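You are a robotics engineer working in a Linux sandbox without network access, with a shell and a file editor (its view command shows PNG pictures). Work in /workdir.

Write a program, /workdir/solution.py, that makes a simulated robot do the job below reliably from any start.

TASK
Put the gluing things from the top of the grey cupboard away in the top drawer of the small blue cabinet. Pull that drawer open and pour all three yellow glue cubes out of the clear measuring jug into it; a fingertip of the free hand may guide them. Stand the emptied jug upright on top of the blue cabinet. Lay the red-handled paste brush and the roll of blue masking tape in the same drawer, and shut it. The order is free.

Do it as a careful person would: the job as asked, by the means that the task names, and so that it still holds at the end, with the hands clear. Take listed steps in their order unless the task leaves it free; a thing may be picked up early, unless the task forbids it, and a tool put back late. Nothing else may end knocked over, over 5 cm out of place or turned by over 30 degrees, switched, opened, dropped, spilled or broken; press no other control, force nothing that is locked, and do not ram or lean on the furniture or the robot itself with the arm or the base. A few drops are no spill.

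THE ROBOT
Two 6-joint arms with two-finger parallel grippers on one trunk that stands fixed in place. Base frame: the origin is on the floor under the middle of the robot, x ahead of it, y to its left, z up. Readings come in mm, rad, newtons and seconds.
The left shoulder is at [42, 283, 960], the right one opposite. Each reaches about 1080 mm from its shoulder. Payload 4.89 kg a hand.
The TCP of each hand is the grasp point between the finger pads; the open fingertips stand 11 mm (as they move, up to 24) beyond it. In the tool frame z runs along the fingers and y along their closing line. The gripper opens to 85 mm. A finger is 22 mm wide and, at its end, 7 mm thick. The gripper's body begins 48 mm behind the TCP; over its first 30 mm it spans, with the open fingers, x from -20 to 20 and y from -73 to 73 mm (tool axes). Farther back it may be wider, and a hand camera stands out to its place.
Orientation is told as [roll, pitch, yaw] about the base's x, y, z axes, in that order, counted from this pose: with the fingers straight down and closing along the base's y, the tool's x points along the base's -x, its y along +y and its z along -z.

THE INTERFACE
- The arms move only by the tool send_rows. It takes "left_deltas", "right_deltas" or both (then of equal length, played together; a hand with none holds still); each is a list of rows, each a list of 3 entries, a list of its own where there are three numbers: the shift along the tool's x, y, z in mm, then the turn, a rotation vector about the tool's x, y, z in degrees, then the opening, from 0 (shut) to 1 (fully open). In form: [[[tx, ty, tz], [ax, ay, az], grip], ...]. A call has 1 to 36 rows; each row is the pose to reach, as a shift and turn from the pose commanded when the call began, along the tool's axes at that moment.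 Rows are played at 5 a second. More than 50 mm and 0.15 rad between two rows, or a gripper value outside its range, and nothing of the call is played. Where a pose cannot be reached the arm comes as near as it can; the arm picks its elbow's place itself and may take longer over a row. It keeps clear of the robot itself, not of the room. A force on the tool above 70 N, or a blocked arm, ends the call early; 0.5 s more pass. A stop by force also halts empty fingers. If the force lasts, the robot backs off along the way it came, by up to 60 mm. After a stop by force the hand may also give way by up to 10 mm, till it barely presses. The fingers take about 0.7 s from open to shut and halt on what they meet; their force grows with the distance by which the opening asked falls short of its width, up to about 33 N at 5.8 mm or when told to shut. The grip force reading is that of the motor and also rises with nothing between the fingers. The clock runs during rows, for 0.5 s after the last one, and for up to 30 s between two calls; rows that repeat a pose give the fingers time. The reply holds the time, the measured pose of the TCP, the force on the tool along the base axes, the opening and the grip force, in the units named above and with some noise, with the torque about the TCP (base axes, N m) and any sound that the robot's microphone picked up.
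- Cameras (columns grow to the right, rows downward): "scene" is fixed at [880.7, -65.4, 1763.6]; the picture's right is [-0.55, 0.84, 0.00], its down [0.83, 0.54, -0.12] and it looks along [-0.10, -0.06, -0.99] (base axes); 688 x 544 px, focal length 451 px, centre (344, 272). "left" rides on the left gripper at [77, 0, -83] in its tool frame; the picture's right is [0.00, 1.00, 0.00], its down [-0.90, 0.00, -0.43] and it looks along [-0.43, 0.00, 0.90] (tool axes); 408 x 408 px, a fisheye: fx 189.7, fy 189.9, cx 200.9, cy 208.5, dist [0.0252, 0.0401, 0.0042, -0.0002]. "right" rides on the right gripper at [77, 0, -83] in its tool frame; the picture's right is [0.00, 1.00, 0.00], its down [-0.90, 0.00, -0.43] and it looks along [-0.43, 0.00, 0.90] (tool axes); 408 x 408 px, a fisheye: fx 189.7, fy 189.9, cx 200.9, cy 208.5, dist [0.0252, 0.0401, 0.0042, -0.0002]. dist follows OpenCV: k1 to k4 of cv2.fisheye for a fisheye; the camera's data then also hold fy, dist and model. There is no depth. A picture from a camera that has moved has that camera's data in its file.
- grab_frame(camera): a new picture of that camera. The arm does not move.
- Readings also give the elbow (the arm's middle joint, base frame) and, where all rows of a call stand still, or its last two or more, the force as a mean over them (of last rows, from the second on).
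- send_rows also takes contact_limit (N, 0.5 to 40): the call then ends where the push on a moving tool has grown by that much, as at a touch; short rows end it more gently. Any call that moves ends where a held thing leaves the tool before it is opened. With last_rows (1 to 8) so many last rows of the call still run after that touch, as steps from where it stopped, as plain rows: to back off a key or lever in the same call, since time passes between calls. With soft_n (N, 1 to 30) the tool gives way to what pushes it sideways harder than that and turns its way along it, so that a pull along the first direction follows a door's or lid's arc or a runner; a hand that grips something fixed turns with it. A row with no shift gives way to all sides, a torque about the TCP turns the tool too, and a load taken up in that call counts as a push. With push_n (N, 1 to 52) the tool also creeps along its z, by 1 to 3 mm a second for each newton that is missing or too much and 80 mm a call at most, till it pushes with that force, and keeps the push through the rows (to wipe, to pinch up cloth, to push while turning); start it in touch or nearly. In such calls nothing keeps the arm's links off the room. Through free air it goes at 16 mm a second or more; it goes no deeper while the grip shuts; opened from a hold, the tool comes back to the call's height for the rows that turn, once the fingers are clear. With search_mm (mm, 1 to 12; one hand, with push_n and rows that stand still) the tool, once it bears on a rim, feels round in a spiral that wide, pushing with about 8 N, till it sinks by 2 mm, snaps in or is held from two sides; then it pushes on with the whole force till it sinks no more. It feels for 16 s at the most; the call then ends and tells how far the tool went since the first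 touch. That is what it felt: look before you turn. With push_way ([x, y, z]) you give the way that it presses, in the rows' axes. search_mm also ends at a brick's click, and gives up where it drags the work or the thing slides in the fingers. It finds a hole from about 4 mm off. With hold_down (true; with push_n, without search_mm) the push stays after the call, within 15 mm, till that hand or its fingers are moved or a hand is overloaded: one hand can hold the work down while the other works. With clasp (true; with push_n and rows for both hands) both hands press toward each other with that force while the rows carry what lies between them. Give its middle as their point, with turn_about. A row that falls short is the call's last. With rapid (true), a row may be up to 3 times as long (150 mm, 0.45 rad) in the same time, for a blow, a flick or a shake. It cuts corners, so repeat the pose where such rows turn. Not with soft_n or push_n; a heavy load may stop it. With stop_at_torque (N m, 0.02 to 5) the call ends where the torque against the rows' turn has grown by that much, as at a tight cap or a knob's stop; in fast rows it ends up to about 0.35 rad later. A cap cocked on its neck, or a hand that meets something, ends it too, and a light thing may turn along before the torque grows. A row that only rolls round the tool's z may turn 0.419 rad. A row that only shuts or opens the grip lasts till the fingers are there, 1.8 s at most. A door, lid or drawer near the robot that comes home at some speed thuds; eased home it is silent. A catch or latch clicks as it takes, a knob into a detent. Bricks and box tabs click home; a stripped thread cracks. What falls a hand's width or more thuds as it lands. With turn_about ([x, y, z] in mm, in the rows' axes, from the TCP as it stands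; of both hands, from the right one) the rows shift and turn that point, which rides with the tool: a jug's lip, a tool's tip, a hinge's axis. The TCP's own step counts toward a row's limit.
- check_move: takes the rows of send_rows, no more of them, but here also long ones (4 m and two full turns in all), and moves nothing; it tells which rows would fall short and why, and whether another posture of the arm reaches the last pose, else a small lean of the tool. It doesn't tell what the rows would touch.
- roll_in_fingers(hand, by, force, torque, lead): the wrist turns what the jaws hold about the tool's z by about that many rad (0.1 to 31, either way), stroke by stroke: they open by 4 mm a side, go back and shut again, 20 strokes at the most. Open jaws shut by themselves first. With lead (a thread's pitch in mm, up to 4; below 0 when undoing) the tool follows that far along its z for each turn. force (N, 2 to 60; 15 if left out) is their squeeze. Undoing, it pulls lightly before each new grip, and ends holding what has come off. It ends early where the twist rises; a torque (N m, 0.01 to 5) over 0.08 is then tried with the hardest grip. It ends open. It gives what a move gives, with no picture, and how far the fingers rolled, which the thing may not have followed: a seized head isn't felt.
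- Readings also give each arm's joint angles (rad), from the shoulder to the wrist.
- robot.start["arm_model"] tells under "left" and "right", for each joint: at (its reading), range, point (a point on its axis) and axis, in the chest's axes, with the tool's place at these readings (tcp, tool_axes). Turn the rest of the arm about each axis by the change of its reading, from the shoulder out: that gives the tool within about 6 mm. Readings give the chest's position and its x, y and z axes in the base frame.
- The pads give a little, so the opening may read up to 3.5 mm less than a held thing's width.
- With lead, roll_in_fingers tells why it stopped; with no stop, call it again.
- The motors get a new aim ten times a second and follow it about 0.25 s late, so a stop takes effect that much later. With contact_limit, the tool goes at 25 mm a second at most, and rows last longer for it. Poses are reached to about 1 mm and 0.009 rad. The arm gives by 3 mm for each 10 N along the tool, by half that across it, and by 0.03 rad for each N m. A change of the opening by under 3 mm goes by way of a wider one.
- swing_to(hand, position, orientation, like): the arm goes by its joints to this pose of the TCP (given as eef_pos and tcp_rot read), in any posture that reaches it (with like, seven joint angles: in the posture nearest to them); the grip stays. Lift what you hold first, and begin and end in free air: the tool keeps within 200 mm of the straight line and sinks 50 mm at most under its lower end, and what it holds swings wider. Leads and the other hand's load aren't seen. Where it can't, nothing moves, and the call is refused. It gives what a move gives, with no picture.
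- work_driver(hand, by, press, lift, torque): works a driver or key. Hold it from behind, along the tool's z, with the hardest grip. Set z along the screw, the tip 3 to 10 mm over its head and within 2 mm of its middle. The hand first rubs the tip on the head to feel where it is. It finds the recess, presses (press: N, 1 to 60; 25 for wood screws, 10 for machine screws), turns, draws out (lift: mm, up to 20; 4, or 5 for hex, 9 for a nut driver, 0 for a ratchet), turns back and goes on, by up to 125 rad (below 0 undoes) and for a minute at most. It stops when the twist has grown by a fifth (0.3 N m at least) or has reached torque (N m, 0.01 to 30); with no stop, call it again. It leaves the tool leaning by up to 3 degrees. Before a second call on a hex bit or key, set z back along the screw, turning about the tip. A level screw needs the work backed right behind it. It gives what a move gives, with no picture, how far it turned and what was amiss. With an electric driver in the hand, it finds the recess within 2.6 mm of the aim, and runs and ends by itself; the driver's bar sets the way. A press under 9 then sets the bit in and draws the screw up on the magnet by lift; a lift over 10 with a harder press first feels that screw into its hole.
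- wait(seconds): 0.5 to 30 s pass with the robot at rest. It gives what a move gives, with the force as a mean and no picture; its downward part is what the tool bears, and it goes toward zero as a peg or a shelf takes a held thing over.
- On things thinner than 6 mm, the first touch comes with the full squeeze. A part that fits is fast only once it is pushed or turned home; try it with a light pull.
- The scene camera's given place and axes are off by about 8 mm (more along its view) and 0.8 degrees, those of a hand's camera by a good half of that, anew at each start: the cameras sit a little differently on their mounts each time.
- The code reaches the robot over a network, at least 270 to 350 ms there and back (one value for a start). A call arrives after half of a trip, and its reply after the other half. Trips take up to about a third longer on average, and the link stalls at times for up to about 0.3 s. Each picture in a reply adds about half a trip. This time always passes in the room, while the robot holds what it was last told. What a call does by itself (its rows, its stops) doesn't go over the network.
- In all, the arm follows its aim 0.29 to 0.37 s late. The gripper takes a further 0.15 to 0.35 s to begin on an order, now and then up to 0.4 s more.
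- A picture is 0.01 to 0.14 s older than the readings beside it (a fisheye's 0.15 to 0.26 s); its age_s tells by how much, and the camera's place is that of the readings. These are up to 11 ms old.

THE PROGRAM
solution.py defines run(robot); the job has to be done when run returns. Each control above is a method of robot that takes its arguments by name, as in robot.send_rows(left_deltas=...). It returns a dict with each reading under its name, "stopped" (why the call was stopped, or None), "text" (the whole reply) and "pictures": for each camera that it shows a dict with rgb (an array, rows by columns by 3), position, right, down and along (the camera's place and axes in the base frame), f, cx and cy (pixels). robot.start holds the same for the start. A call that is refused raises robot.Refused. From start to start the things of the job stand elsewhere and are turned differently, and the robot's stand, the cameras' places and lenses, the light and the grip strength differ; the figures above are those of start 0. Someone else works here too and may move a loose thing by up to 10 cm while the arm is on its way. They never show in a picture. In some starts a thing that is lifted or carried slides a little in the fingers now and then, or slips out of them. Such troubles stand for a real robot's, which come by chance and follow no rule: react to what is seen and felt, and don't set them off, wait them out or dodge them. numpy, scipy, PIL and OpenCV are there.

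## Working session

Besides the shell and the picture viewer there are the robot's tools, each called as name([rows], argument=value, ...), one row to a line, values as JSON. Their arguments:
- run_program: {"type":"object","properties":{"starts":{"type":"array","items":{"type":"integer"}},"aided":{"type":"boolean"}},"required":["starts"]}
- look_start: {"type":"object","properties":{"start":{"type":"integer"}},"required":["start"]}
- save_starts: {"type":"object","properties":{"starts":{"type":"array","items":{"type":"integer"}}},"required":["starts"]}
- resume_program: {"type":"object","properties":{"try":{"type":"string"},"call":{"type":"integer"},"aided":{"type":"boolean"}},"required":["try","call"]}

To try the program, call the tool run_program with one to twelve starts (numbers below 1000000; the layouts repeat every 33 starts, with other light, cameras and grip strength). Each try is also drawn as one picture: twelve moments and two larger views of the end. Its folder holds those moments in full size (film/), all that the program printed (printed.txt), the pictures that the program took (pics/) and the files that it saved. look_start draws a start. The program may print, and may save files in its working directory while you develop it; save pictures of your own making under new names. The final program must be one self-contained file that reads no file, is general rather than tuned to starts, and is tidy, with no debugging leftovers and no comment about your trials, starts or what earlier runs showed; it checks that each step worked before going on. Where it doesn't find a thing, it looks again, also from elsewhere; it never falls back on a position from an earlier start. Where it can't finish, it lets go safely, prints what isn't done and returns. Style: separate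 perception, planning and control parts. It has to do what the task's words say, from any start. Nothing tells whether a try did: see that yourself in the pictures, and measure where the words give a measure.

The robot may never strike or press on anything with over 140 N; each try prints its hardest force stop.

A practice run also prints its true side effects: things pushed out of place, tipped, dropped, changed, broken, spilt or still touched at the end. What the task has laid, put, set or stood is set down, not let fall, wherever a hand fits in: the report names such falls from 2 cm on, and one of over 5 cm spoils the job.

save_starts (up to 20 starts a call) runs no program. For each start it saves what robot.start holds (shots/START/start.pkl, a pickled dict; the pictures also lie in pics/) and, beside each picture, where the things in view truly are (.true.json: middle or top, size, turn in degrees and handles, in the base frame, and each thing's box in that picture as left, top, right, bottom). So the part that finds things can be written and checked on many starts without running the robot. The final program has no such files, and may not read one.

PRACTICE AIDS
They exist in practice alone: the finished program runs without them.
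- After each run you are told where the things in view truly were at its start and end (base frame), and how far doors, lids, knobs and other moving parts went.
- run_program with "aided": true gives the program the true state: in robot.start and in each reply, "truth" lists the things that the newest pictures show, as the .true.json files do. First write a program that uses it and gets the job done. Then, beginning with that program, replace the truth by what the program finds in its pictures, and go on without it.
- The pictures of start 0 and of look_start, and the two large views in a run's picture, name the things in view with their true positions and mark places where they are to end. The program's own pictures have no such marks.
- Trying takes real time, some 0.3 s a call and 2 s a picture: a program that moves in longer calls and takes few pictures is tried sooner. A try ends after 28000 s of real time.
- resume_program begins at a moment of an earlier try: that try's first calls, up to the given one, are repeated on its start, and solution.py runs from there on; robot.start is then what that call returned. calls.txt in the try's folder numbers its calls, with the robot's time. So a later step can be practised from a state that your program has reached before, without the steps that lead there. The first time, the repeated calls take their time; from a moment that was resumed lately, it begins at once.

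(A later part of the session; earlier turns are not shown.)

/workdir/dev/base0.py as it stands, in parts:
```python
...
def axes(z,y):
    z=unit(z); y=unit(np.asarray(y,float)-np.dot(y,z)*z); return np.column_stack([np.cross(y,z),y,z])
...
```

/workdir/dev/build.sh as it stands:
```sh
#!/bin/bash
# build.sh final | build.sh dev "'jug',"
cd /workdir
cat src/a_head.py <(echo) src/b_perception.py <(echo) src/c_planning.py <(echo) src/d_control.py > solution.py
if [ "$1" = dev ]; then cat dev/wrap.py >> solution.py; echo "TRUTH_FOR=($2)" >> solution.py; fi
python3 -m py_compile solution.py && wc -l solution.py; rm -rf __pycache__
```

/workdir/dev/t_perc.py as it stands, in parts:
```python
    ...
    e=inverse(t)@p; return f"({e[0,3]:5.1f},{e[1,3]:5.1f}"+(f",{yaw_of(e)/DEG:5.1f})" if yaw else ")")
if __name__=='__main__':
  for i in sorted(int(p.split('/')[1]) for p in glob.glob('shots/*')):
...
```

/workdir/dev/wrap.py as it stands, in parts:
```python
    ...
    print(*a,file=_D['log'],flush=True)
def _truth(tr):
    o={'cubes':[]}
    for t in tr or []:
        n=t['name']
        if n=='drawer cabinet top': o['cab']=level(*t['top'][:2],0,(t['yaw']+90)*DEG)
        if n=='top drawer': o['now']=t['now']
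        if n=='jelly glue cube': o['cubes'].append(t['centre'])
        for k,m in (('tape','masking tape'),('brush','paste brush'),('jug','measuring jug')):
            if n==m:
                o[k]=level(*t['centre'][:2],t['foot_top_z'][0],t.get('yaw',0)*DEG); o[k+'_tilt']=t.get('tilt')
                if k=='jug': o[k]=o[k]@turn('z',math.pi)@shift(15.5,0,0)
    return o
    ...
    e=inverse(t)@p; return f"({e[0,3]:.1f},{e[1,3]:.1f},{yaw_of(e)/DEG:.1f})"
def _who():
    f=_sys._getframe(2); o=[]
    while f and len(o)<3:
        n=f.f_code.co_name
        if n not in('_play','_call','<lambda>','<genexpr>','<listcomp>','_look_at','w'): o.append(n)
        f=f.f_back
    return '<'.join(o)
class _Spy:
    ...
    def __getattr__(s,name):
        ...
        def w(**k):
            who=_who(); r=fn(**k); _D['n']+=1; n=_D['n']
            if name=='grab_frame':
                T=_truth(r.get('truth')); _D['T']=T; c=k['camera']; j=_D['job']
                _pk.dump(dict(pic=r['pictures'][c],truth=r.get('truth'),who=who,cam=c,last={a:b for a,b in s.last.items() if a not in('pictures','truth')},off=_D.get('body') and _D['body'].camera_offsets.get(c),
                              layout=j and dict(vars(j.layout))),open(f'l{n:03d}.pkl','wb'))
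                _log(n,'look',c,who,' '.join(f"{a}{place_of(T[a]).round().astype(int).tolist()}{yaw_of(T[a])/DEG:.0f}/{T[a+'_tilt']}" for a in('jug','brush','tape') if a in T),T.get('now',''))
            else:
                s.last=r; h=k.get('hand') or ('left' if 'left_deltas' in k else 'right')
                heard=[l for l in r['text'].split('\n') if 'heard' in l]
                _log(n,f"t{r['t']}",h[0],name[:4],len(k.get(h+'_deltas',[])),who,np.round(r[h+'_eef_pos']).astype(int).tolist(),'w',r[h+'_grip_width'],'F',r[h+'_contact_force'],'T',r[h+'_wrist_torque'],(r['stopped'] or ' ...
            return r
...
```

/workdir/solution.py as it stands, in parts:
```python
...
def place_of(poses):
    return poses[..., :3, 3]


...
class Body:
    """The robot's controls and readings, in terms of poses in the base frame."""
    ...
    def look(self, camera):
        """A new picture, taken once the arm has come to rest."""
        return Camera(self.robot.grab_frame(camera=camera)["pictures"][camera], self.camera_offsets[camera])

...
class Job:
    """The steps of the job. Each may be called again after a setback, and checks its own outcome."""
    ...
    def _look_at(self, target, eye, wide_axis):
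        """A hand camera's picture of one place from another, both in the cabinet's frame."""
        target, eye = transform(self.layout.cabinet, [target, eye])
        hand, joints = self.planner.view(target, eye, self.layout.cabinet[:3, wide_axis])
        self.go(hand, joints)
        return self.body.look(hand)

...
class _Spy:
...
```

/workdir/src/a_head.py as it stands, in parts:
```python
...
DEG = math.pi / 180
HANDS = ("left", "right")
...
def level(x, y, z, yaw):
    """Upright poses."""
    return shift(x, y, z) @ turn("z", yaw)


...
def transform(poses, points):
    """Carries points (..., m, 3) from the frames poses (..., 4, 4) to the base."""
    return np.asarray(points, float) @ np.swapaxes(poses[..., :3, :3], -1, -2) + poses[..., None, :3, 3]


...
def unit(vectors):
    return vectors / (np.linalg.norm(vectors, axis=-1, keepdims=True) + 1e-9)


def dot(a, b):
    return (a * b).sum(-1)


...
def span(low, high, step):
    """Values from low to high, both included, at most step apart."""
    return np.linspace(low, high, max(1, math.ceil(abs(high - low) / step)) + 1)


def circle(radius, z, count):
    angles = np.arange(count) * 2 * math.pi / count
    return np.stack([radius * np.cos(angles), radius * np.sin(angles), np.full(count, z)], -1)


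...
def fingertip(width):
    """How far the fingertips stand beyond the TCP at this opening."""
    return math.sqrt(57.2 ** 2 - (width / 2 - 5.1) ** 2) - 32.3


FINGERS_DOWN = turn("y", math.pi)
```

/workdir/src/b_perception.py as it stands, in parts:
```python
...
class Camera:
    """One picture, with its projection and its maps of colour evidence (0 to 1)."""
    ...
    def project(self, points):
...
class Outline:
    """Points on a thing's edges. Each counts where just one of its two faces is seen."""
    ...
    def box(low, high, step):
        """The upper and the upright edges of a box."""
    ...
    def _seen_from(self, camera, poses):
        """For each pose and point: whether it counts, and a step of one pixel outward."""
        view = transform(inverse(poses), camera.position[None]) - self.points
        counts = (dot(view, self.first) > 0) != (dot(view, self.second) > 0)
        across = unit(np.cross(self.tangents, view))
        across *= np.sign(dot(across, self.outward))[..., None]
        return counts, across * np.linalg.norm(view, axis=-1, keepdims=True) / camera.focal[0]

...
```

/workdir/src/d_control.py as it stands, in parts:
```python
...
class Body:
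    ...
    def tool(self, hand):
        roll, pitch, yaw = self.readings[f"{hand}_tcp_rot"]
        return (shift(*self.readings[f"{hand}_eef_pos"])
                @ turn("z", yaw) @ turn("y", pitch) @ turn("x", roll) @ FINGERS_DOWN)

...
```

```bash
cd /workdir; cut -c1-230 runs/008_start0/log.txt | sed -n 1,125p
```

```text
offsets {'left': [1.1, 4.0, 5.6], 'right': [0.8, -1.9, 6.1]}
1 look scene look<locate_cabinet<__init__ jug[854, -150, 800]90/0 brush[860, -438, 800]-167/0 tape[1019, -277, 800]149/0 0.0
2 look left look<locate_cabinet<__init__ jug[854, -150, 800]90/0 brush[860, -438, 800]-167/0 tape[1019, -277, 800]149/0 0.0
3 look right look<locate_cabinet<__init__ jug[854, -150, 800]90/0 brush[860, -438, 800]-167/0 tape[1019, -277, 800]149/0 0.0
     refine_cabinet ([896.0, 217.0, 0.0], 0.5, '(0.8,-3.4,-0.0)') 0.4s
4 t10.0 r send 19 move<travel<_travel [513, -474, 1086] w 85.1 F [0.3, 0.2, 0.6] T [0.05, 0.01, 0.02] 
5 t14.7 r send 18 move<travel<_travel [371, -655, 1113] w 85.1 F [-0.2, -0.9, -0.5] T [0.01, -0.01, 0.01] 
6 t22.4 l send 33 move<travel<_travel [616, 219, 850] w 85.0 F [-0.1, 0.0, -0.6] T [0.0, -0.02, 0.02] 
7 look left look<open_drawer<attempt jug[854, -150, 800]90/0 brush[860, -438, 800]-167/0 tape[1019, -277, 800]149/0 0.0
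     refine_cabinet ([898.0, 218.0, 0.0], 0.88, '(3.0,-1.6,0.7)') 0.2s
     find_opening 15.0 0.0s
8 t28.3 l send 19 move<travel<_travel [468, 12, 844] w 85.0 F [0.4, 0.3, -0.3] T [0.01, 0.01, 0.03] 
9 t29.9 l swin 0 _swing<travel<_travel [493, -13, 882] w 85.0 F [0.0, -0.5, 0.2] T [0.01, 0.01, 0.01] 
10 t31.6 l swin 0 _swing<travel<_travel [552, -13, 884] w 85.0 F [-0.4, -0.6, 0.8] T [0.02, -0.01, 0.03] 
11 t37.3 l send 23 move<travel<_travel [573, 215, 652] w 85.0 F [0.2, -1.1, -0.5] T [0.0, -0.02, -0.02] 
12 t39.4 l send 1 grip<_come_before<_slide_drawer [573, 215, 652] w 33.9 F [-0.1, 0.1, -0.7] T [0.02, 0.0, 0.0] 
13 t41.0 l send 2 move<_slide_drawer<open_drawer [612, 216, 600] w 33.9 F [0.7, -0.2, 0.4] T [0.0, -0.01, 0.01] 
14 t44.0 l send 2 feel<_slide_drawer<open_drawer [632, 216, 565] w 33.9 F [0.2, -0.5, 0.7] T [-0.01, 0.04, 0.01] stopped in row 2 (left hand): the force on the tool changed by as much as was asked; the commanded pose now li
!! SETBACK the hand touched something on its way to the drawer's bar
15 t46.4 l send 6 move<_leave<recover [569, 215, 656] w 33.9 F [0.1, -1.3, -0.2] T [0.0, 0.0, 0.02] 
16 t52.2 l send 23 move<travel<_travel [617, 348, 808] w 33.9 F [-0.1, 0.0, 0.4] T [-0.02, -0.02, -0.01] 
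17 look left look<open_drawer<attempt jug[854, -150, 800]90/0 brush[860, -438, 800]-167/0 tape[1019, -277, 800]149/0 0.0
     refine_cabinet ([898.0, 212.0, 0.0], 0.83, '(2.7,-8.5,-0.3)') 0.2s
     find_opening 16.0 0.0s
18 t58.9 l send 23 move<travel<_travel [572, 214, 651] w 33.9 F [0.0, -0.4, 0.5] T [-0.02, -0.01, -0.01] 
19 t60.4 l send 2 move<_slide_drawer<open_drawer [608, 214, 598] w 33.9 F [1.2, 0.4, 0.2] T [-0.02, -0.04, 0.02] 
20 t63.2 l send 2 feel<_slide_drawer<open_drawer [635, 213, 563] w 34.3 F [0.9, -1.3, 2.4] T [-0.04, -0.08, -0.01] 
21 t64.9 l send 1 grip<_slide_drawer<open_drawer [638, 213, 568] w 13.1 F [6.6, 1.4, 13.8] T [-0.3, -0.36, 0.31] 
22 t67.6 l send 1 grip<_slide_drawer<open_drawer [639, 214, 569] w 16.3 F [2.6, 0.6, 5.3] T [-0.01, -0.14, 0.0] 
23 t69.5 l send 24 feel<_slide_drawer<open_drawer [628, 214, 568] w 15.5 F [-0.5, -1.1, -1.1] T [-0.04, 0.01, 0.03] stopped in row 2 (left hand): the force on the tool changed by as much as was asked; the commanded pose now li
24 t71.1 l send 1 grip<_slide_drawer<open_drawer [628, 214, 568] w 34.1 F [-0.7, 1.0, -0.9] T [0.02, 0.0, -0.01] 
25 t73.4 l send 6 move<_leave<_slide_drawer [563, 215, 658] w 34.1 F [0.7, 0.5, 0.8] T [0.03, -0.03, 0.0] 
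26 t80.2 l send 28 move<travel<_travel [749, 278, 806] w 34.1 F [0.3, 0.3, 0.0] T [-0.01, 0.01, -0.01] 
27 look left look<survey_drawer<open_drawer jug[854, -150, 800]90/0 brush[860, -438, 800]-167/0 tape[1019, -277, 800]149/0 17.6
     find_opening 17.0 0.1s
     find_cubes (0, [], [[842.0, -130.0, 816.0], [842.0, -170.0, 816.0], [878.0, -150.0, 816.0]]) 0.0s
!! SETBACK the drawer did not come open
28 t89.1 l send 34 move<travel<_travel [619, 345, 809] w 34.1 F [-0.1, 0.4, 0.0] T [0.03, -0.02, -0.01] 
29 look left look<open_drawer<attempt jug[854, -150, 800]90/0 brush[860, -438, 800]-167/0 tape[1019, -277, 800]149/0 17.6
     refine_cabinet ([895.0, 213.0, 0.0], 0.74, '(0.5,-7.2,0.3)') 0.2s
     find_opening 15.0 0.0s
30 t96.0 l send 24 move<travel<_travel [572, 210, 651] w 34.1 F [0.0, 0.4, 0.1] T [-0.02, 0.01, 0.02] 
31 t97.5 l send 2 move<_slide_drawer<open_drawer [607, 211, 598] w 34.1 F [0.5, -0.7, 0.5] T [0.0, -0.01, 0.01] 
32 t100.4 l send 1 feel<_slide_drawer<open_drawer [634, 213, 562] w 34.1 F [-0.3, -0.3, -0.8] T [0.04, 0.0, 0.02] 
33 t102.2 l send 1 grip<_slide_drawer<open_drawer [633, 213, 561] w 13.0 F [-1.4, 0.0, -0.7] T [-0.18, 0.01, 0.34] 
34 t104.2 l send 1 grip<_slide_drawer<open_drawer [634, 213, 563] w 15.2 F [0.3, -0.1, -0.8] T [0.0, 0.02, 0.0] 
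35 t116.5 l send 24 feel<_slide_drawer<open_drawer [352, 208, 564] w 15.4 F [3.4, -0.7, 1.0] T [-0.03, -0.05, 0.0] 
36 t118.2 l send 1 grip<_slide_drawer<open_drawer [351, 209, 565] w 34.1 F [0.4, 1.1, 0.6] T [0.0, 0.0, 0.01] 
37 t120.4 l send 6 move<_leave<_slide_drawer [310, 206, 666] w 34.1 F [0.3, 0.5, -0.6] T [0.01, 0.0, 0.01] 
38 t126.4 l send 24 move<travel<_travel [472, 277, 806] w 34.1 F [-0.7, 0.5, -0.5] T [0.0, 0.01, 0.02] 
39 look left look<survey_drawer<open_drawer jug[854, -150, 800]90/0 brush[860, -438, 800]-167/0 tape[1019, -277, 800]149/0 298.0
     find_opening 298.0 0.1s
     find_cubes (0, [], [[842.0, -130.0, 816.0], [842.0, -170.0, 816.0], [878.0, -150.0, 816.0]]) 0.0s
40 t133.3 l send 25 move<travel<_travel [617, 262, 1074] w 34.1 F [-0.2, -0.1, 0.1] T [-0.04, 0.03, 0.01] 
41 t135.1 l swin 0 _swing<travel<_travel [582, 280, 1118] w 34.1 F [-1.1, -0.8, -0.2] T [0.01, -0.03, -0.02] 
42 t136.7 l swin 0 _swing<travel<_travel [537, 310, 1126] w 34.1 F [-0.1, 0.5, -0.6] T [0.0, 0.01, -0.02] 
43 t143.2 l send 27 move<travel<_travel [373, 657, 1113] w 34.1 F [-1.0, 0.5, 0.4] T [-0.03, -0.01, 0.01] 
44 t148.9 r send 23 move<travel<_travel [579, -606, 1132] w 85.1 F [0.0, 0.8, -0.7] T [0.01, -0.01, 0.0] 
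45 t154.3 r send 22 move<travel<_travel [767, -434, 1120] w 85.1 F [0.1, 0.3, -0.4] T [0.0, 0.03, 0.0] 
46 look right look<survey_cupboard<locate jug[854, -150, 800]90/0 brush[860, -438, 800]-167/0 tape[1019, -277, 800]149/0 298.0
     found jug [854, -150, 800] 90 err (0.0,0.0,0.0)
     found brush [867, -440, 800] -167 err (-6.2,3.9,0.4)
     found tape [1017, -283, 800] 0 err (-1.3,6.0,-148.7)
     find_clutter [([996.0, -699.0, 800.0], [64.0, 97.0, 50.0])] 0.0s
     delivery ('right', -1, 1.2, 'lean', 78, '') 0.6s
47 t160.7 r send 18 move<travel<_travel [677, -132, 1112] w 85.1 F [0.0, 0.4, -0.8] T [0.01, 0.0, -0.03] 
48 t162.3 r swin 0 _swing<travel<_travel [688, -101, 1136] w 85.1 F [0.9, -0.3, -0.3] T [-0.01, 0.02, 0.02] 
49 t163.9 r swin 0 _swing<travel<_travel [714, -93, 1144] w 85.1 F [-0.7, 0.3, 0.7] T [0.0, 0.0, 0.03] 
50 t169.2 r send 21 move<travel<_travel [739, -245, 930] w 85.1 F [0.6, -1.2, 0.9] T [0.04, 0.0, -0.05] 
51 t171.2 r send 1 grip<_come_before<_take [738, -246, 930] w 28.8 F [-0.7, -0.8, 0.5] T [-0.01, 0.0, -0.01] 
52 look right look<_track<_take jug[854, -150, 800]90/0 brush[860, -438, 800]-167/0 tape[1019, -277, 800]149/0 298.0
     found jug [854, -150, 800] 90 err (0.0,0.0,0.0)
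53 t173.6 r send 4 move<_take<_deliver [789, -243, 916] w 28.8 F [0.6, -0.4, 0.3] T [-0.03, -0.05, 0.02] 
54 look right look<_track<_take jug[854, -150, 800]90/0 brush[860, -438, 800]-167/0 tape[1019, -277, 800]149/0 298.0
     found jug [854, -150, 800] 90 err (0.0,0.0,0.0)
55 t175.6 r send 2 move<_take<_deliver [809, -246, 913] w 28.8 F [0.2, 0.4, 0.5] T [0.01, -0.02, 0.03] 
56 t178.2 r send 8 feel<_take<_deliver [844, -245, 906] w 28.8 F [0.0, 0.4, -0.2] T [-0.01, 0.01, 0.03] 
57 t180.1 r send 1 grip<_take<_deliver [844, -245, 906] w 9.4 F [0.3, 0.3, 0.8] T [-0.06, -0.02, -0.02] 
58 t182.0 r send 4 move<_take<_deliver [844, -244, 951] w 9.4 F [0.4, 0.2, -2.4] T [-0.17, 0.03, -0.01] 
59 t188.3 r send 26 move<_pour<_deliver [671, 143, 761] w 9.4 F [0.5, -0.2, -2.3] T [-0.11, -0.18, 0.02] 
60 t192.9 r send 18 move<_pour<_deliver [588, 191, 825] w 9.4 F [0.1, 0.6, -2.4] T [0.0, 0.07, -0.02] 
61 t202.9 r send 33 feel<_pour<_deliver [439, 276, 704] w 10.0 F [-1.0, 0.0, -1.7] T [0.07, 0.11, 0.0] 
62 t210.0 r send 30 move<_pour<_deliver [668, 143, 760] w 9.9 F [-0.1, 0.2, -1.4] T [-0.08, -0.12, -0.01] 
63 t214.8 r send 18 move<_set_down<_deliver [872, 97, 744] w 9.9 F [-0.8, 0.0, -0.9] T [-0.16, 0.01, 0.02] 
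64 t217.8 r send 10 feel<_set_down<_deliver [872, 95, 726] w 9.9 F [-0.7, 0.6, 0.7] T [-0.04, 0.03, -0.01] stopped in row 10 (right hand): the force on the tool changed by as much as was asked; the commanded pose now 
65 t219.4 r send 1 grip<_let_go<_set_down [871, 96, 726] w 28.0 F [0.7, -0.6, -0.2] T [0.02, -0.01, -0.01] 
66 t222.3 r send 9 move<_leave<_let_go [770, 82, 744] w 28.0 F [-1.0, -0.3, 0.9] T [0.01, 0.01, -0.02] 
67 t229.4 r send 29 move<travel<_travel [768, 55, 1319] w 28.0 F [-0.6, -0.7, 0.1] T [0.0, -0.01, 0.01] 
68 t236.1 r send 28 move<travel<_travel [618, -73, 1449] w 28.0 F [-0.5, 0.2, 0.0] T [0.01, 0.01, 0.02] 
69 t237.8 r swin 0 _swing<travel<_travel [640, -154, 1372] w 28.0 F [-0.6, -0.1, -0.3] T [0.0, 0.01, 0.0] 
70 t239.3 r swin 0 _swing<travel<_travel [641, -257, 1295] w 28.0 F [-0.6, 0.2, 0.4] T [0.02, 0.01, -0.02] 
71 t246.4 r send 30 move<travel<_travel [371, -657, 1115] w 28.0 F [-0.5, -1.1, -1.1] T [-0.02, -0.02, 0.0] 
72 t253.0 l send 27 move<travel<_travel [638, 533, 1068] w 34.1 F [0.6, -0.4, 0.6] T [0.01, 0.03, 0.02] 
73 t259.4 l send 27 move<travel<_travel [781, 170, 959] w 34.1 F [-0.1, -0.7, -0.1] T [0.04, 0.0, -0.01] 
74 look left look<survey_cabinet<locate jug[870, 192, 620]97/0 brush[860, -438, 800]-167/0 tape[1019, -277, 800]149/0 298.1
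     found jug [870, 192, 620] 97 err (0.0,0.0,0.0)
     find_cubes (0, [], [[486.0, 237.0, 531.0], [440.0, 294.0, 527.0], [489.0, 290.0, 527.0]]) 0.0s
75 t261.6 r send 1 move<travel<_travel [370, -656, 1112] w 28.0 F [0.3, 0.2, 0.7] T [0.01, -0.02, 0.02] 
76 t267.5 l send 24 move<travel<_travel [495, 143, 812] w 34.1 F [0.0, -0.7, -0.3] T [-0.01, 0.0, -0.05] 
77 look left look<survey_drawer<empty_jug jug[870, 192, 620]97/0 brush[860, -438, 800]-167/0 tape[1019, -277, 800]149/0 298.1
     find_opening 295.0 0.1s
     find_cubes (3, [[443.0, 293.0, 516.0], [488.0, 238.0, 516.0], [491.0, 289.0, 516.0]], [[486.0, 237.0, 531.0], [440.0, 294.0, 527.0], [489.0, 290.0, 527.0]]) 0.0s
78 t275.2 l send 28 move<travel<_travel [549, 460, 964] w 34.1 F [0.2, -0.7, 0.7] T [-0.03, -0.02, 0.0] 
79 t281.7 l send 27 move<travel<_travel [372, 656, 1113] w 34.1 F [0.6, 0.1, -1.0] T [0.01, 0.01, 0.02] 
80 t287.3 r send 23 move<travel<_travel [581, -607, 1133] w 28.0 F [-0.5, 0.9, -0.5] T [-0.01, -0.01, 0.01] 
81 t292.8 r send 22 move<travel<_travel [766, -433, 1119] w 28.0 F [-0.4, 0.0, -0.1] T [0.01, 0.0, 0.01] 
82 look right look<survey_cupboard<locate jug[870, 192, 620]97/0 brush[860, -438, 800]-167/0 tape[1019, -277, 800]149/0 298.1
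     found brush [867, -440, 800] -167 err (-5.9,3.7,0.2)
     found tape [1017, -283, 800] 0 err (-1.5,6.3,-148.7)
     find_clutter [([995.0, -698.0, 800.0], [64.0, 97.0, 50.0])] 0.0s
     delivery ('right', 1, 0.7, 'lean', 0, '') 0.2s
83 t298.7 r send 15 move<travel<_travel [834, -450, 934] w 28.0 F [-0.1, 0.4, 0.1] T [0.0, -0.02, -0.01] 
84 t300.8 r send 1 grip<_come_before<_take [834, -450, 934] w 78.3 F [0.4, 0.0, -0.8] T [0.0, 0.02, -0.01] 
85 look right look<_track<_take jug[870, 192, 620]97/0 brush[860, -438, 800]-167/0 tape[1019, -277, 800]149/0 298.1
     found brush [864, -439, 800] -167 err (-3.7,2.1,-0.3)
86 t303.6 r send 4 move<_take<_deliver [832, -447, 879] w 78.3 F [0.5, 0.0, -0.2] T [-0.01, 0.02, -0.02] 
87 look right look<_track<_take jug[870, 192, 620]97/0 brush[860, -438, 800]-167/0 tape[1019, -277, 800]149/0 298.1
     found brush [864, -440, 800] -167 err (-3.1,2.4,-0.3)
88 t305.9 r send 2 move<_take<_deliver [831, -447, 860] w 79.0 F [-0.3, 0.3, 0.3] T [0.02, 0.02, 0.0] 
89 t308.5 r send 8 feel<_take<_deliver [830, -447, 824] w 78.6 F [0.3, -0.4, 0.1] T [-0.01, -0.03, 0.03] 
90 t311.0 r send 1 grip<_take<_deliver [830, -447, 824] w 51.1 F [0.2, 0.5, 2.0] T [-0.03, -0.07, 0.0] 
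91 t312.9 r send 4 move<_take<_deliver [829, -447, 869] w 51.1 F [-1.5, -0.2, 0.1] T [0.0, 0.0, 0.03] 
92 t319.6 r send 28 move<_set_down<_deliver [702, -191, 869] w 51.1 F [0.5, 0.2, -0.2] T [0.01, -0.03, 0.03] 
93 t326.0 r send 27 move<_set_down<_deliver [572, 66, 869] w 51.1 F [-0.5, -0.4, -1.6] T [0.03, -0.01, -0.01] 
94 t332.6 r send 27 move<_set_down<_deliver [513, 178, 559] w 51.1 F [0.4, -0.3, -0.8] T [0.01, 0.03, 0.0] 
```

View /workdir/runs/008_start0/film.png

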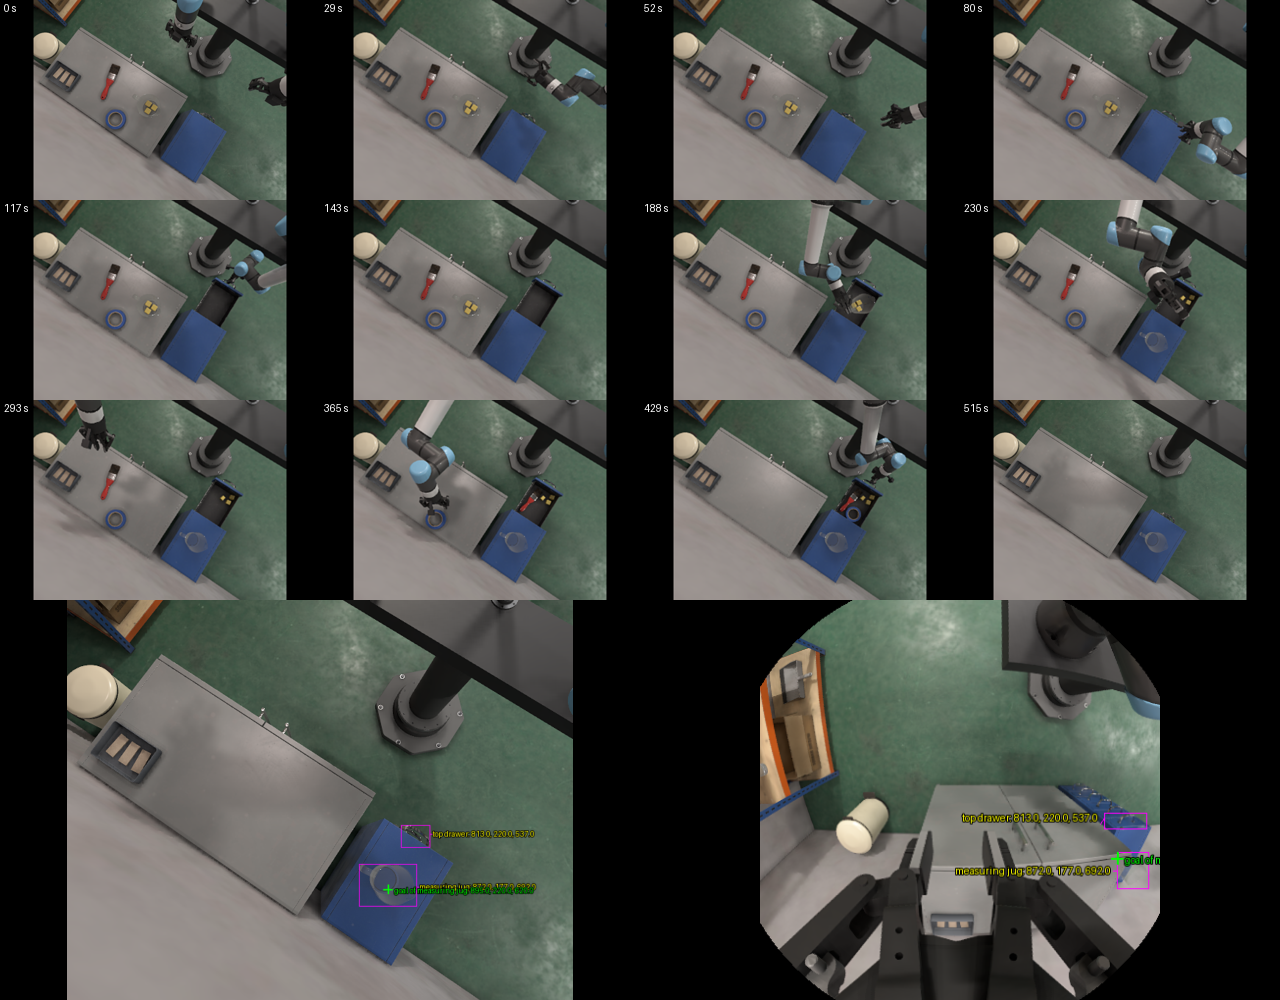

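```bash
cd /workdir && cat > dev/lib.py <<'EOF'
import sys,glob,pickle,json,time,os
exec(open('/workdir/src/a_head.py').read()+open('/workdir/src/b_perception.py').read()+open('/workdir/src/c_planning.py').read())
np.set_printoptions(precision=2,suppress=True,linewidth=200)
_w=open('/workdir/dev/wrap.py').read(); exec(_w[_w.index('def _truth'):_w.index('def _who')])
def tool(d,h):
    T=np.eye(4); T[:3,:3]=Rotation.from_euler('xyz',d[h+'_tcp_rot']).as_matrix(); T[:3,3]=d[h+'_eef_pos']; return T@FINGERS_DOWN
def load(f):
    d=pickle.load(open(f,'rb')); d['T']=_truth(d['truth']); d['f']=f; return d
def looks(pattern,who=''):
    for f in sorted(glob.glob(f'/workdir/runs/{pattern}/l*.pkl')):
        d=load(f)
        if who in d['who']: yield d
def sheet(ims,cols,out='/workdir/dev/m.png'):
    h=max(i.shape[0] for i in ims); w=max(i.shape[1] for i in ims); rows=-(-len(ims)//cols)
    S=np.zeros((rows*h,cols*w,3),np.uint8)
    for k,i in enumerate(ims):
        if i.ndim==2: i=np.repeat(np.clip(i*255,0,255).astype(np.uint8)[...,None],3,2)
        S[k//cols*h:k//cols*h+i.shape[0],k%cols*w:k%cols*w+i.shape[1]]=i
    cv2.imwrite(out,S[:,:,::-1])
def draw(cam,pts=None,scale=1,label='',gain=1,crop=None,color=(255,255,0)):
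    im=cv2.resize(np.clip(cam.rgb*gain,0,255).astype(np.uint8),None,fx=scale,fy=scale,interpolation=cv2.INTER_CUBIC)
    if pts is not None:
        for u,v in (cam.project(pts)+0.5)*scale-0.5:
            if 0<=u<im.shape[1]-1 and 0<=v<im.shape[0]-1: im[int(round(v)),int(round(u))]=color
    if crop: im=im[int(crop[1]*scale):int(crop[3]*scale),int(crop[0]*scale):int(crop[2]*scale)].copy()
    cv2.putText(im,label,(3,12),0,0.42,(255,255,0),1); return im
if __name__=='__main__':
    ds=[load(f'/workdir/runs/{sys.argv[1]}/l{int(n):03d}.pkl') for n in sys.argv[3:]]
    sheet([draw(Camera(d['pic']),label=d['f'][-8:-4]+d['who'][4:25]) for d in ds],int(sys.argv[2]))
EOF
grep -n "look" runs/008_start0/log.txt | cut -c1-60 | tail -12; python3 dev/lib.py 008_start0 3 7 17 27 39 46 52 54 74 77
```

```text
107:82 look right look<survey_cupboard<locate jug[870, 192, 
114:85 look right look<_track<_take jug[870, 192, 620]97/0 b
117:87 look right look<_track<_take jug[870, 192, 620]97/0 b
130:99 look right look<survey_drawer<locate jug[870, 192, 62
136:102 look right look<survey_cupboard<locate jug[870, 192,
142:105 look right look<_track<_take jug[870, 192, 620]97/0 
145:107 look right look<_track<_take jug[870, 192, 620]97/0 
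150:110 look right look<survey_cupboard<locate jug[870, 192,
155:112 look right look<_track<_take jug[870, 192, 620]97/0 
158:114 look right look<_track<_take jug[870, 192, 620]97/0 
170:125 look right look<survey_drawer<locate jug[870, 192, 6
207:153 look right look<shut_drawer<attempt jug[870, 192, 62
```

View /workdir/dev/m.png

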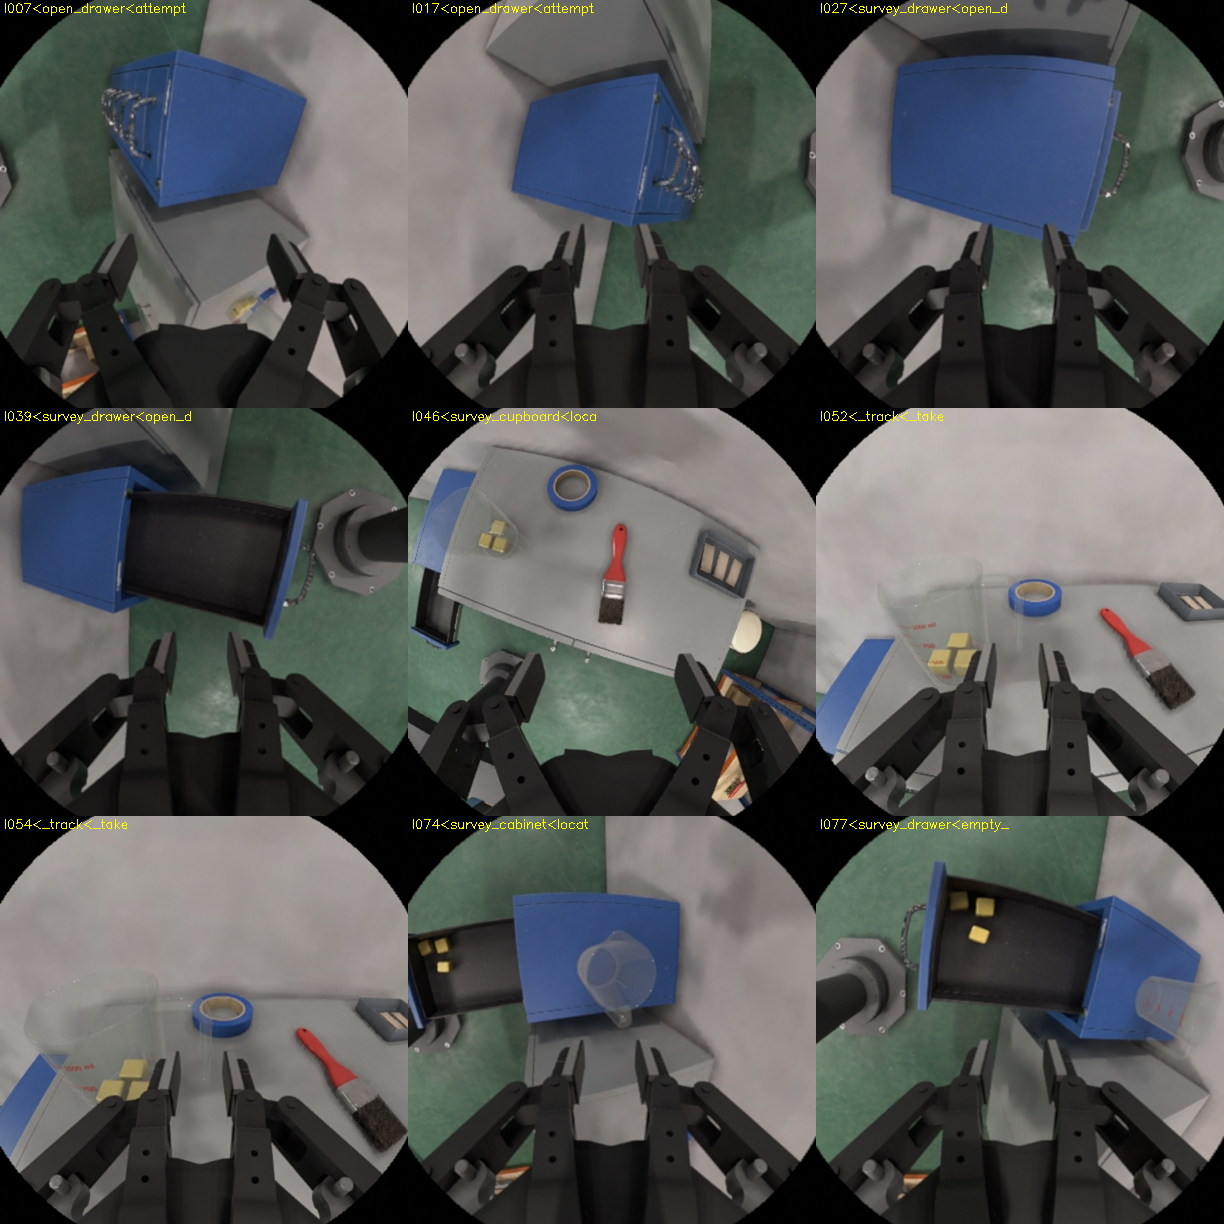

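```bash
cd /workdir && cat > dev/t_ba.py <<'EOF'
exec(open('/workdir/dev/lib.py').read().split("if __name__")[0])
from scipy.optimize import least_squares
def cam_with(pic,e):
    c=Camera(pic,e[:3]); c.axes=Rotation.from_rotvec(e[3:]*DEG).as_matrix().T@c.axes; return c
def edges(c,outline,pose,image,reach=6):
    counts,across=outline._seen_from(c,pose)
    P=transform(pose,outline.points); Q=transform(pose,outline.points+across)
    uv=c.project(P); n=unit(c.project(Q)-uv)
    s=np.arange(-reach-3,reach+3.01,0.25)
    px=(uv[:,None]+s[:,None]*n[:,None]).astype(np.float32)
    v=cv2.remap(image,px,None,cv2.INTER_LINEAR); ok=cv2.remap(c.clear,px,None,cv2.INTER_LINEAR).min(1)>0.99
    step=v[:,:-12]-v[:,12:]; k=np.argmax(step,1); st=step.max(1)
    w=np.clip(step-0.5*st[:,None],0,None); off=(w*s[6:-6]).sum(1)/(w.sum(1)+1e-9)
    m=counts&ok&(st>0.25)
    return outline.points[m],uv[m]+off[m,None]*n[m],n[m]
run=sys.argv[1]
for hand in HANDS:
    ds=[d for d in looks(run) if d['cam']==hand and 'cab' in d['T'] and 'track' not in d['who']]
    e=np.zeros(6)
    for it in range(3):
        data=[]
        for d in ds:
            c=cam_with(d['pic'],e); f=c.rgb; 
            img=c.blue if len(sys.argv)<3 else ((f[...,2]-(f[...,0]+f[...,1])/2)/70).astype(np.float32)
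            o=Outline.box((-200,-140,400),(200,140,620),10)
            data.append((d,*edges(c,o,d['T']['cab'],img)))
        def res(x):
            return np.concatenate([dot(cam_with(d['pic'],x[:6]).project(transform(d['T']['cab'],P))-uv,n)+x[6] for d,P,uv,n in data]+[x[:3]/8,x[3:6]/0.8])
        r=least_squares(res,np.append(e,0),loss='cauchy',f_scale=0.4); e=r.x[:6]
    print(hand,len(ds),'fit',r.x,'pads',ds[-1]['off'],'med',np.median(np.abs(r.fun)).round(2))
    for d,P,uv,n in data:
        rr=dot(cam_with(d['pic'],e).project(transform(d['T']['cab'],P))-uv,n)+r.x[6]; print('   ',d['f'][-8:-4],len(P),np.median(np.abs(rr)).round(2),end='')
    print()
    if hand=='left':
        d=load(f'/workdir/runs/{run}/l007.pkl'); c=cam_with(d['pic'],e); tip=fingertip(85)
        pts=[(x,s*42.5,z) for s in(-1,1) for x in (-11,11) for z in span(tip-37,tip,2)]+[(x,s*42.5,z) for s in(-1,1) for x in span(-11,11,2) for z in (tip-37,tip)]
        sheet([draw(c,transform(tool(d['last'],hand),pts),7,gain=2.2,crop=k) for k in((75,220,155,320),(255,220,335,320))],2)
EOF
python3 dev/t_ba.py 008_start0; python3 dev/t_ba.py 008_start0 lin
```

```text
left 8 fit [ 0.34 11.91 -0.22  0.26  0.33 -0.69  0.6 ] pads [1.08 4.04 5.62] med 0.58
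    l002 77 0.32    l007 152 0.84    l017 125 0.67    l027 98 0.59    l029 123 0.59    l039 106 0.52    l074 134 1.04    l077 76 0.51
right 8 fit [-1.41  0.    0.21  0.33 -0.25 -0.33  0.17] pads [ 0.8  -1.92  6.14] med 0.43
    l003 28 0.14    l046 18 1.73    l082 18 1.64    l099 103 0.34    l102 16 1.83    l110 22 1.86    l125 74 0.33    l153 138 0.38
left 8 fit [ 0.95  9.12  0.98  0.03  0.18 -0.54  0.17] pads [1.08 4.04 5.62] med 0.4
    l002 77 0.32    l007 152 0.56    l017 124 0.52    l027 96 0.35    l029 122 0.52    l039 105 0.26    l074 129 0.57    l077 93 0.34
right 8 fit [-0.72 -1.32  2.35  0.34 -0.38 -0.02 -0.21] pads [ 0.8  -1.92  6.14] med 0.23
    l003 28 0.28    l046 21 0.15    l082 22 0.15    l099 106 0.47    l102 20 0.26    l110 24 0.3    l125 80 0.2    l153 138 0.09
```

View /workdir/dev/m.png

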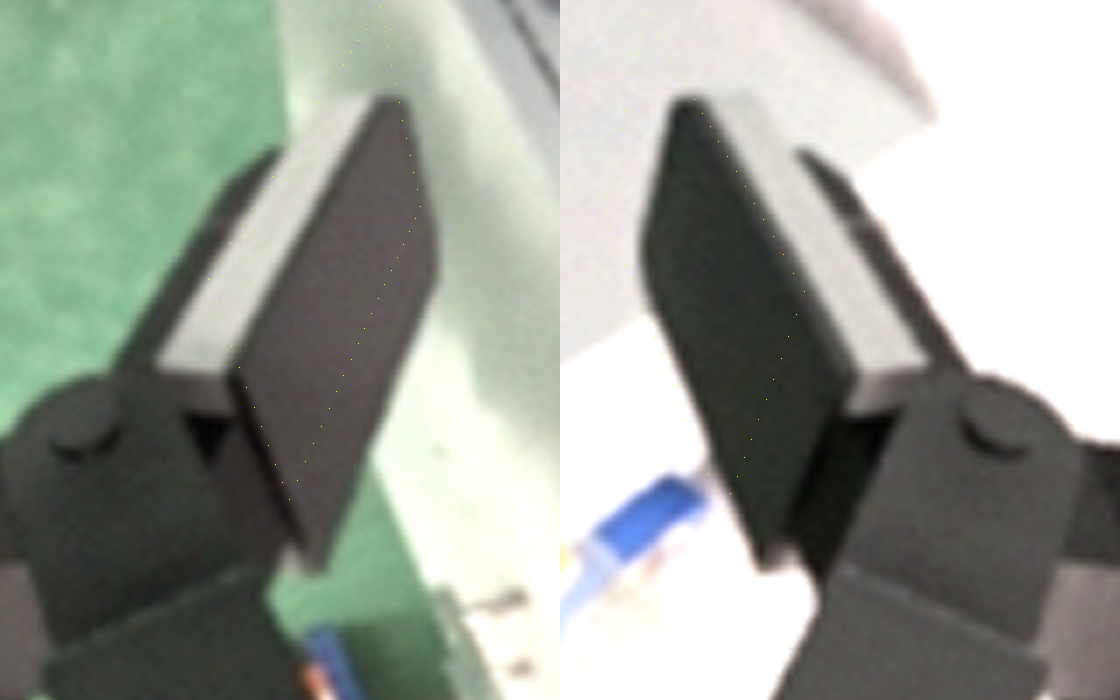

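```bash
cd /workdir && dev/build.sh dev "'jug'," && cat >> solution.py <<'EOF'
def run(robot):
    robot=_Spy(robot); job=Job(Body(robot)); b=job.body
    for eye in ((-330,90,900),(-200,-10,950),(-330,-60,880)):
        c=job._look_at((-130,0,620),eye,0); h='left' if np.linalg.norm(place_of(b.tool('left'))-c.position)<200 else 'right'
        cs=[c,b.look(h)]; robot.wait(seconds=1); cs.append(b.look(h))
        for c in cs:
            w=(slice(20,200),slice(60,350))
            print(h,c.position.round(2),c.axes[2].round(4),np.round(cv2.phaseCorrelate(c.rgb[w][...,0].astype(float),cs[-1].rgb[w][...,0].astype(float))[0],2))
EOF
```

```text
1624 solution.py
```

run_program(starts=[0], aided=true)

```text
start 0: the program ran to its end; ended at 44 s after 20 calls; force stops 0; side effects: none; picture: runs/009_start0/film.png
truly, at the start (base frame, mm): top drawer middle [813.0, 220.0, 537.0], slid to 0.0 (shut 0.0, open 315.0); measuring jug middle [854.0, -165.0, 872.0], turned -90.0 degrees; jelly glue cube middle [842.0, -130.0, 816.0], turned 90.0 degrees; jelly glue cube middle [842.0, -170.0, 816.0], turned 90.0 degrees; jelly glue cube middle [878.0, -150.0, 816.0], turned 90.0 degrees; drawer cabinet top top [895.0, 220.0, 620.0], turned -90.0 degrees; paste brush middle [860.0, -438.0, 808.0], turned -167.0 degrees; masking tape middle [1019.0, -277.0, 812.0], turned 149.0 degrees
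truly, at the end (base frame, mm): top drawer middle [813.0, 220.0, 537.0], slid to 0.0 (shut 0.0, open 315.0); measuring jug middle [854.0, -165.0, 872.0], turned -90.0 degrees; jelly glue cube middle [842.0, -130.0, 816.0], turned 90.0 degrees; jelly glue cube middle [842.0, -170.0, 816.0], turned 90.0 degrees; jelly glue cube middle [878.0, -150.0, 816.0], turned 90.0 degrees; drawer cabinet top top [895.0, 220.0, 620.0], turned -90.0 degrees; paste brush middle [860.0, -438.0, 808.0], turned -167.0 degrees; masking tape middle [1019.0, -277.0, 812.0], turned 149.0 degrees; second drawer middle [813.0, 220.0, 441.0], slid to 0.0 (shut 0.0, open 315.0)
truly, parts that move: top drawer slides from 0 (shut) to 315 (open) mm: 0 at the start, 0 to 0 on the way, 0 at the end; second drawer slides from 0 (shut) to 315 (open) mm: 0 at the start, 0 to 0 on the way, 0 at the end
left [568.42 299.27 900.96] [ 0.5316 -0.5606 -0.6349] [ 0.01 -0.06]
left [568.42 299.17 900.96] [ 0.5314 -0.5606 -0.635 ] [-0.   -0.09]
left [568.42 299.17 900.96] [ 0.5315 -0.5606 -0.6349] [0. 0.]
left [698.23 198.81 946.15] [ 0.1884 -0.3035 -0.9341] [0.07 0.04]
left [698.33 198.81 946.25] [ 0.1888 -0.3037 -0.9339] [-0.01  0.07]
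left [698.33 198.81 946.25] [ 0.1888 -0.3037 -0.9339] [0. 0.]
left [567.77 149.54 877.82] [ 0.5187 -0.1478 -0.8421] [0.03 0.05]
left [567.87 149.54 877.92] [ 0.5187 -0.1478 -0.8421] [ 0.04 -0.02]
left [567.87 149.54 877.92] [ 0.5187 -0.1478 -0.8421] [0. 0.]
```

```bash
cd /workdir && cat > dev/t_ba2.py <<'EOF'
exec(open('/workdir/dev/t_ba.py').read().split("run=sys.argv[1]")[0])
ims=[]
for n,crop in ((7,(90,40,320,220)),(17,(90,60,320,240)),(74,(80,60,310,240)),(27,(70,40,310,240))):
    d=load(f'/workdir/runs/008_start0/l{n:03d}.pkl'); c=Camera(d['pic'],(1,4,1.5))
    o=Outline.box((-200,-140,400),(200,140,620),10); counts,_=o._seen_from(c,d['T']['cab'])
    im=draw(c,None,3,gain=1.4)
    for u,v in (c.project(transform(d['T']['cab'],o.points[counts]))+0.5)*3-0.5: cv2.circle(im,(int(round(u)),int(round(v))),1,(255,255,0),-1)
    ims.append(im[crop[1]*3:crop[3]*3,crop[0]*3:crop[2]*3])
sheet(ims,2)
EOF
python3 dev/t_ba2.py
```

```text
(no output)
```

View /workdir/dev/m.png

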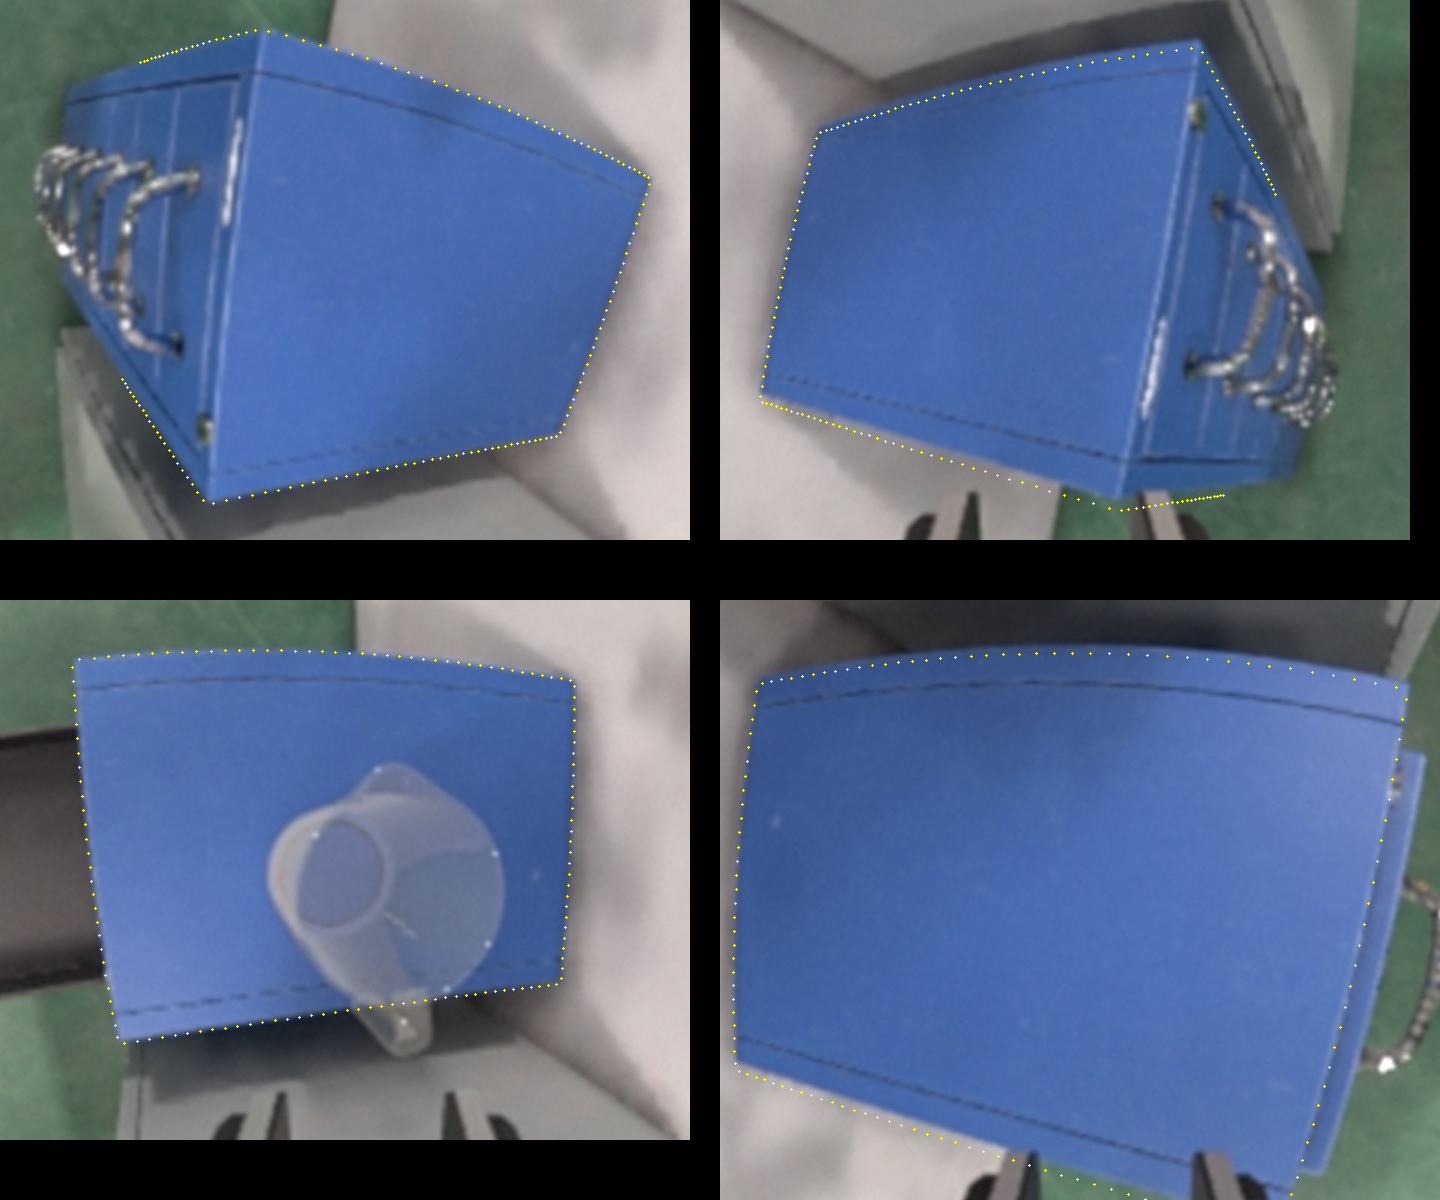

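```bash
cd /workdir && cat > dev/t_ba3.py <<'EOF'
exec(open('/workdir/dev/t_ba.py').read().split("run=sys.argv[1]")[0])
for hand in HANDS:
    ds=[d for r in sys.argv[1:] for d in looks(r) if d['cam']==hand and 'cab' in d['T'] and 'track' not in d['who']]
    x=np.zeros(13); x[:3]=ds[-1]['off']-(0,0,4)
    def cab(d,x): return d['T']['cab']@level(x[7],x[8],x[9],x[10]*DEG)@np.diag([1+x[11]/400,1+x[12]/280,1,1])
    for it in range(3):
        data=[]
        for d in ds:
            c=cam_with(d['pic'],x[:6]); f=c.rgb; img=((f[...,2]-(f[...,0]+f[...,1])/2)/70).astype(np.float32)
            o=Outline.box((-200,-140,400),(200,140,620),10)
            data.append((d,*edges(c,o,cab(d,x),img)))
        def res(x):
            return np.concatenate([dot(cam_with(d['pic'],x[:6]).project(transform(cab(d,x),P))-uv,n)+x[6] for d,P,uv,n in data]+[x[:3]/8,x[3:6]/0.8])
        r=least_squares(res,x,loss='cauchy',f_scale=0.4); x=r.x
    print(hand,len(ds),'cam',x[:6],'px',x[6].round(2),'cab xyz yaw',x[7:11],'size',x[11:],'pads',ds[-1]['off'],'med',np.median(np.abs(r.fun)).round(2))
EOF
python3 dev/t_ba3.py 008_start0 009_start0
```

```text
left 18 cam [ 0.05  5.49  1.61 -0.28  0.05 -0.07] px 0.19 cab xyz yaw [ 0.03 -2.63 -0.01  0.04] size [-2.07 -1.64] pads [1.08 4.04 5.62] med 0.12
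right 9 cam [ 1.89  0.23  0.86  0.36 -0.58  0.15] px -0.27 cab xyz yaw [ 0.72 -1.83  2.35 -0.06] size [ 0.42 -0.47] pads [ 0.8  -1.92  6.14] med 0.08
```

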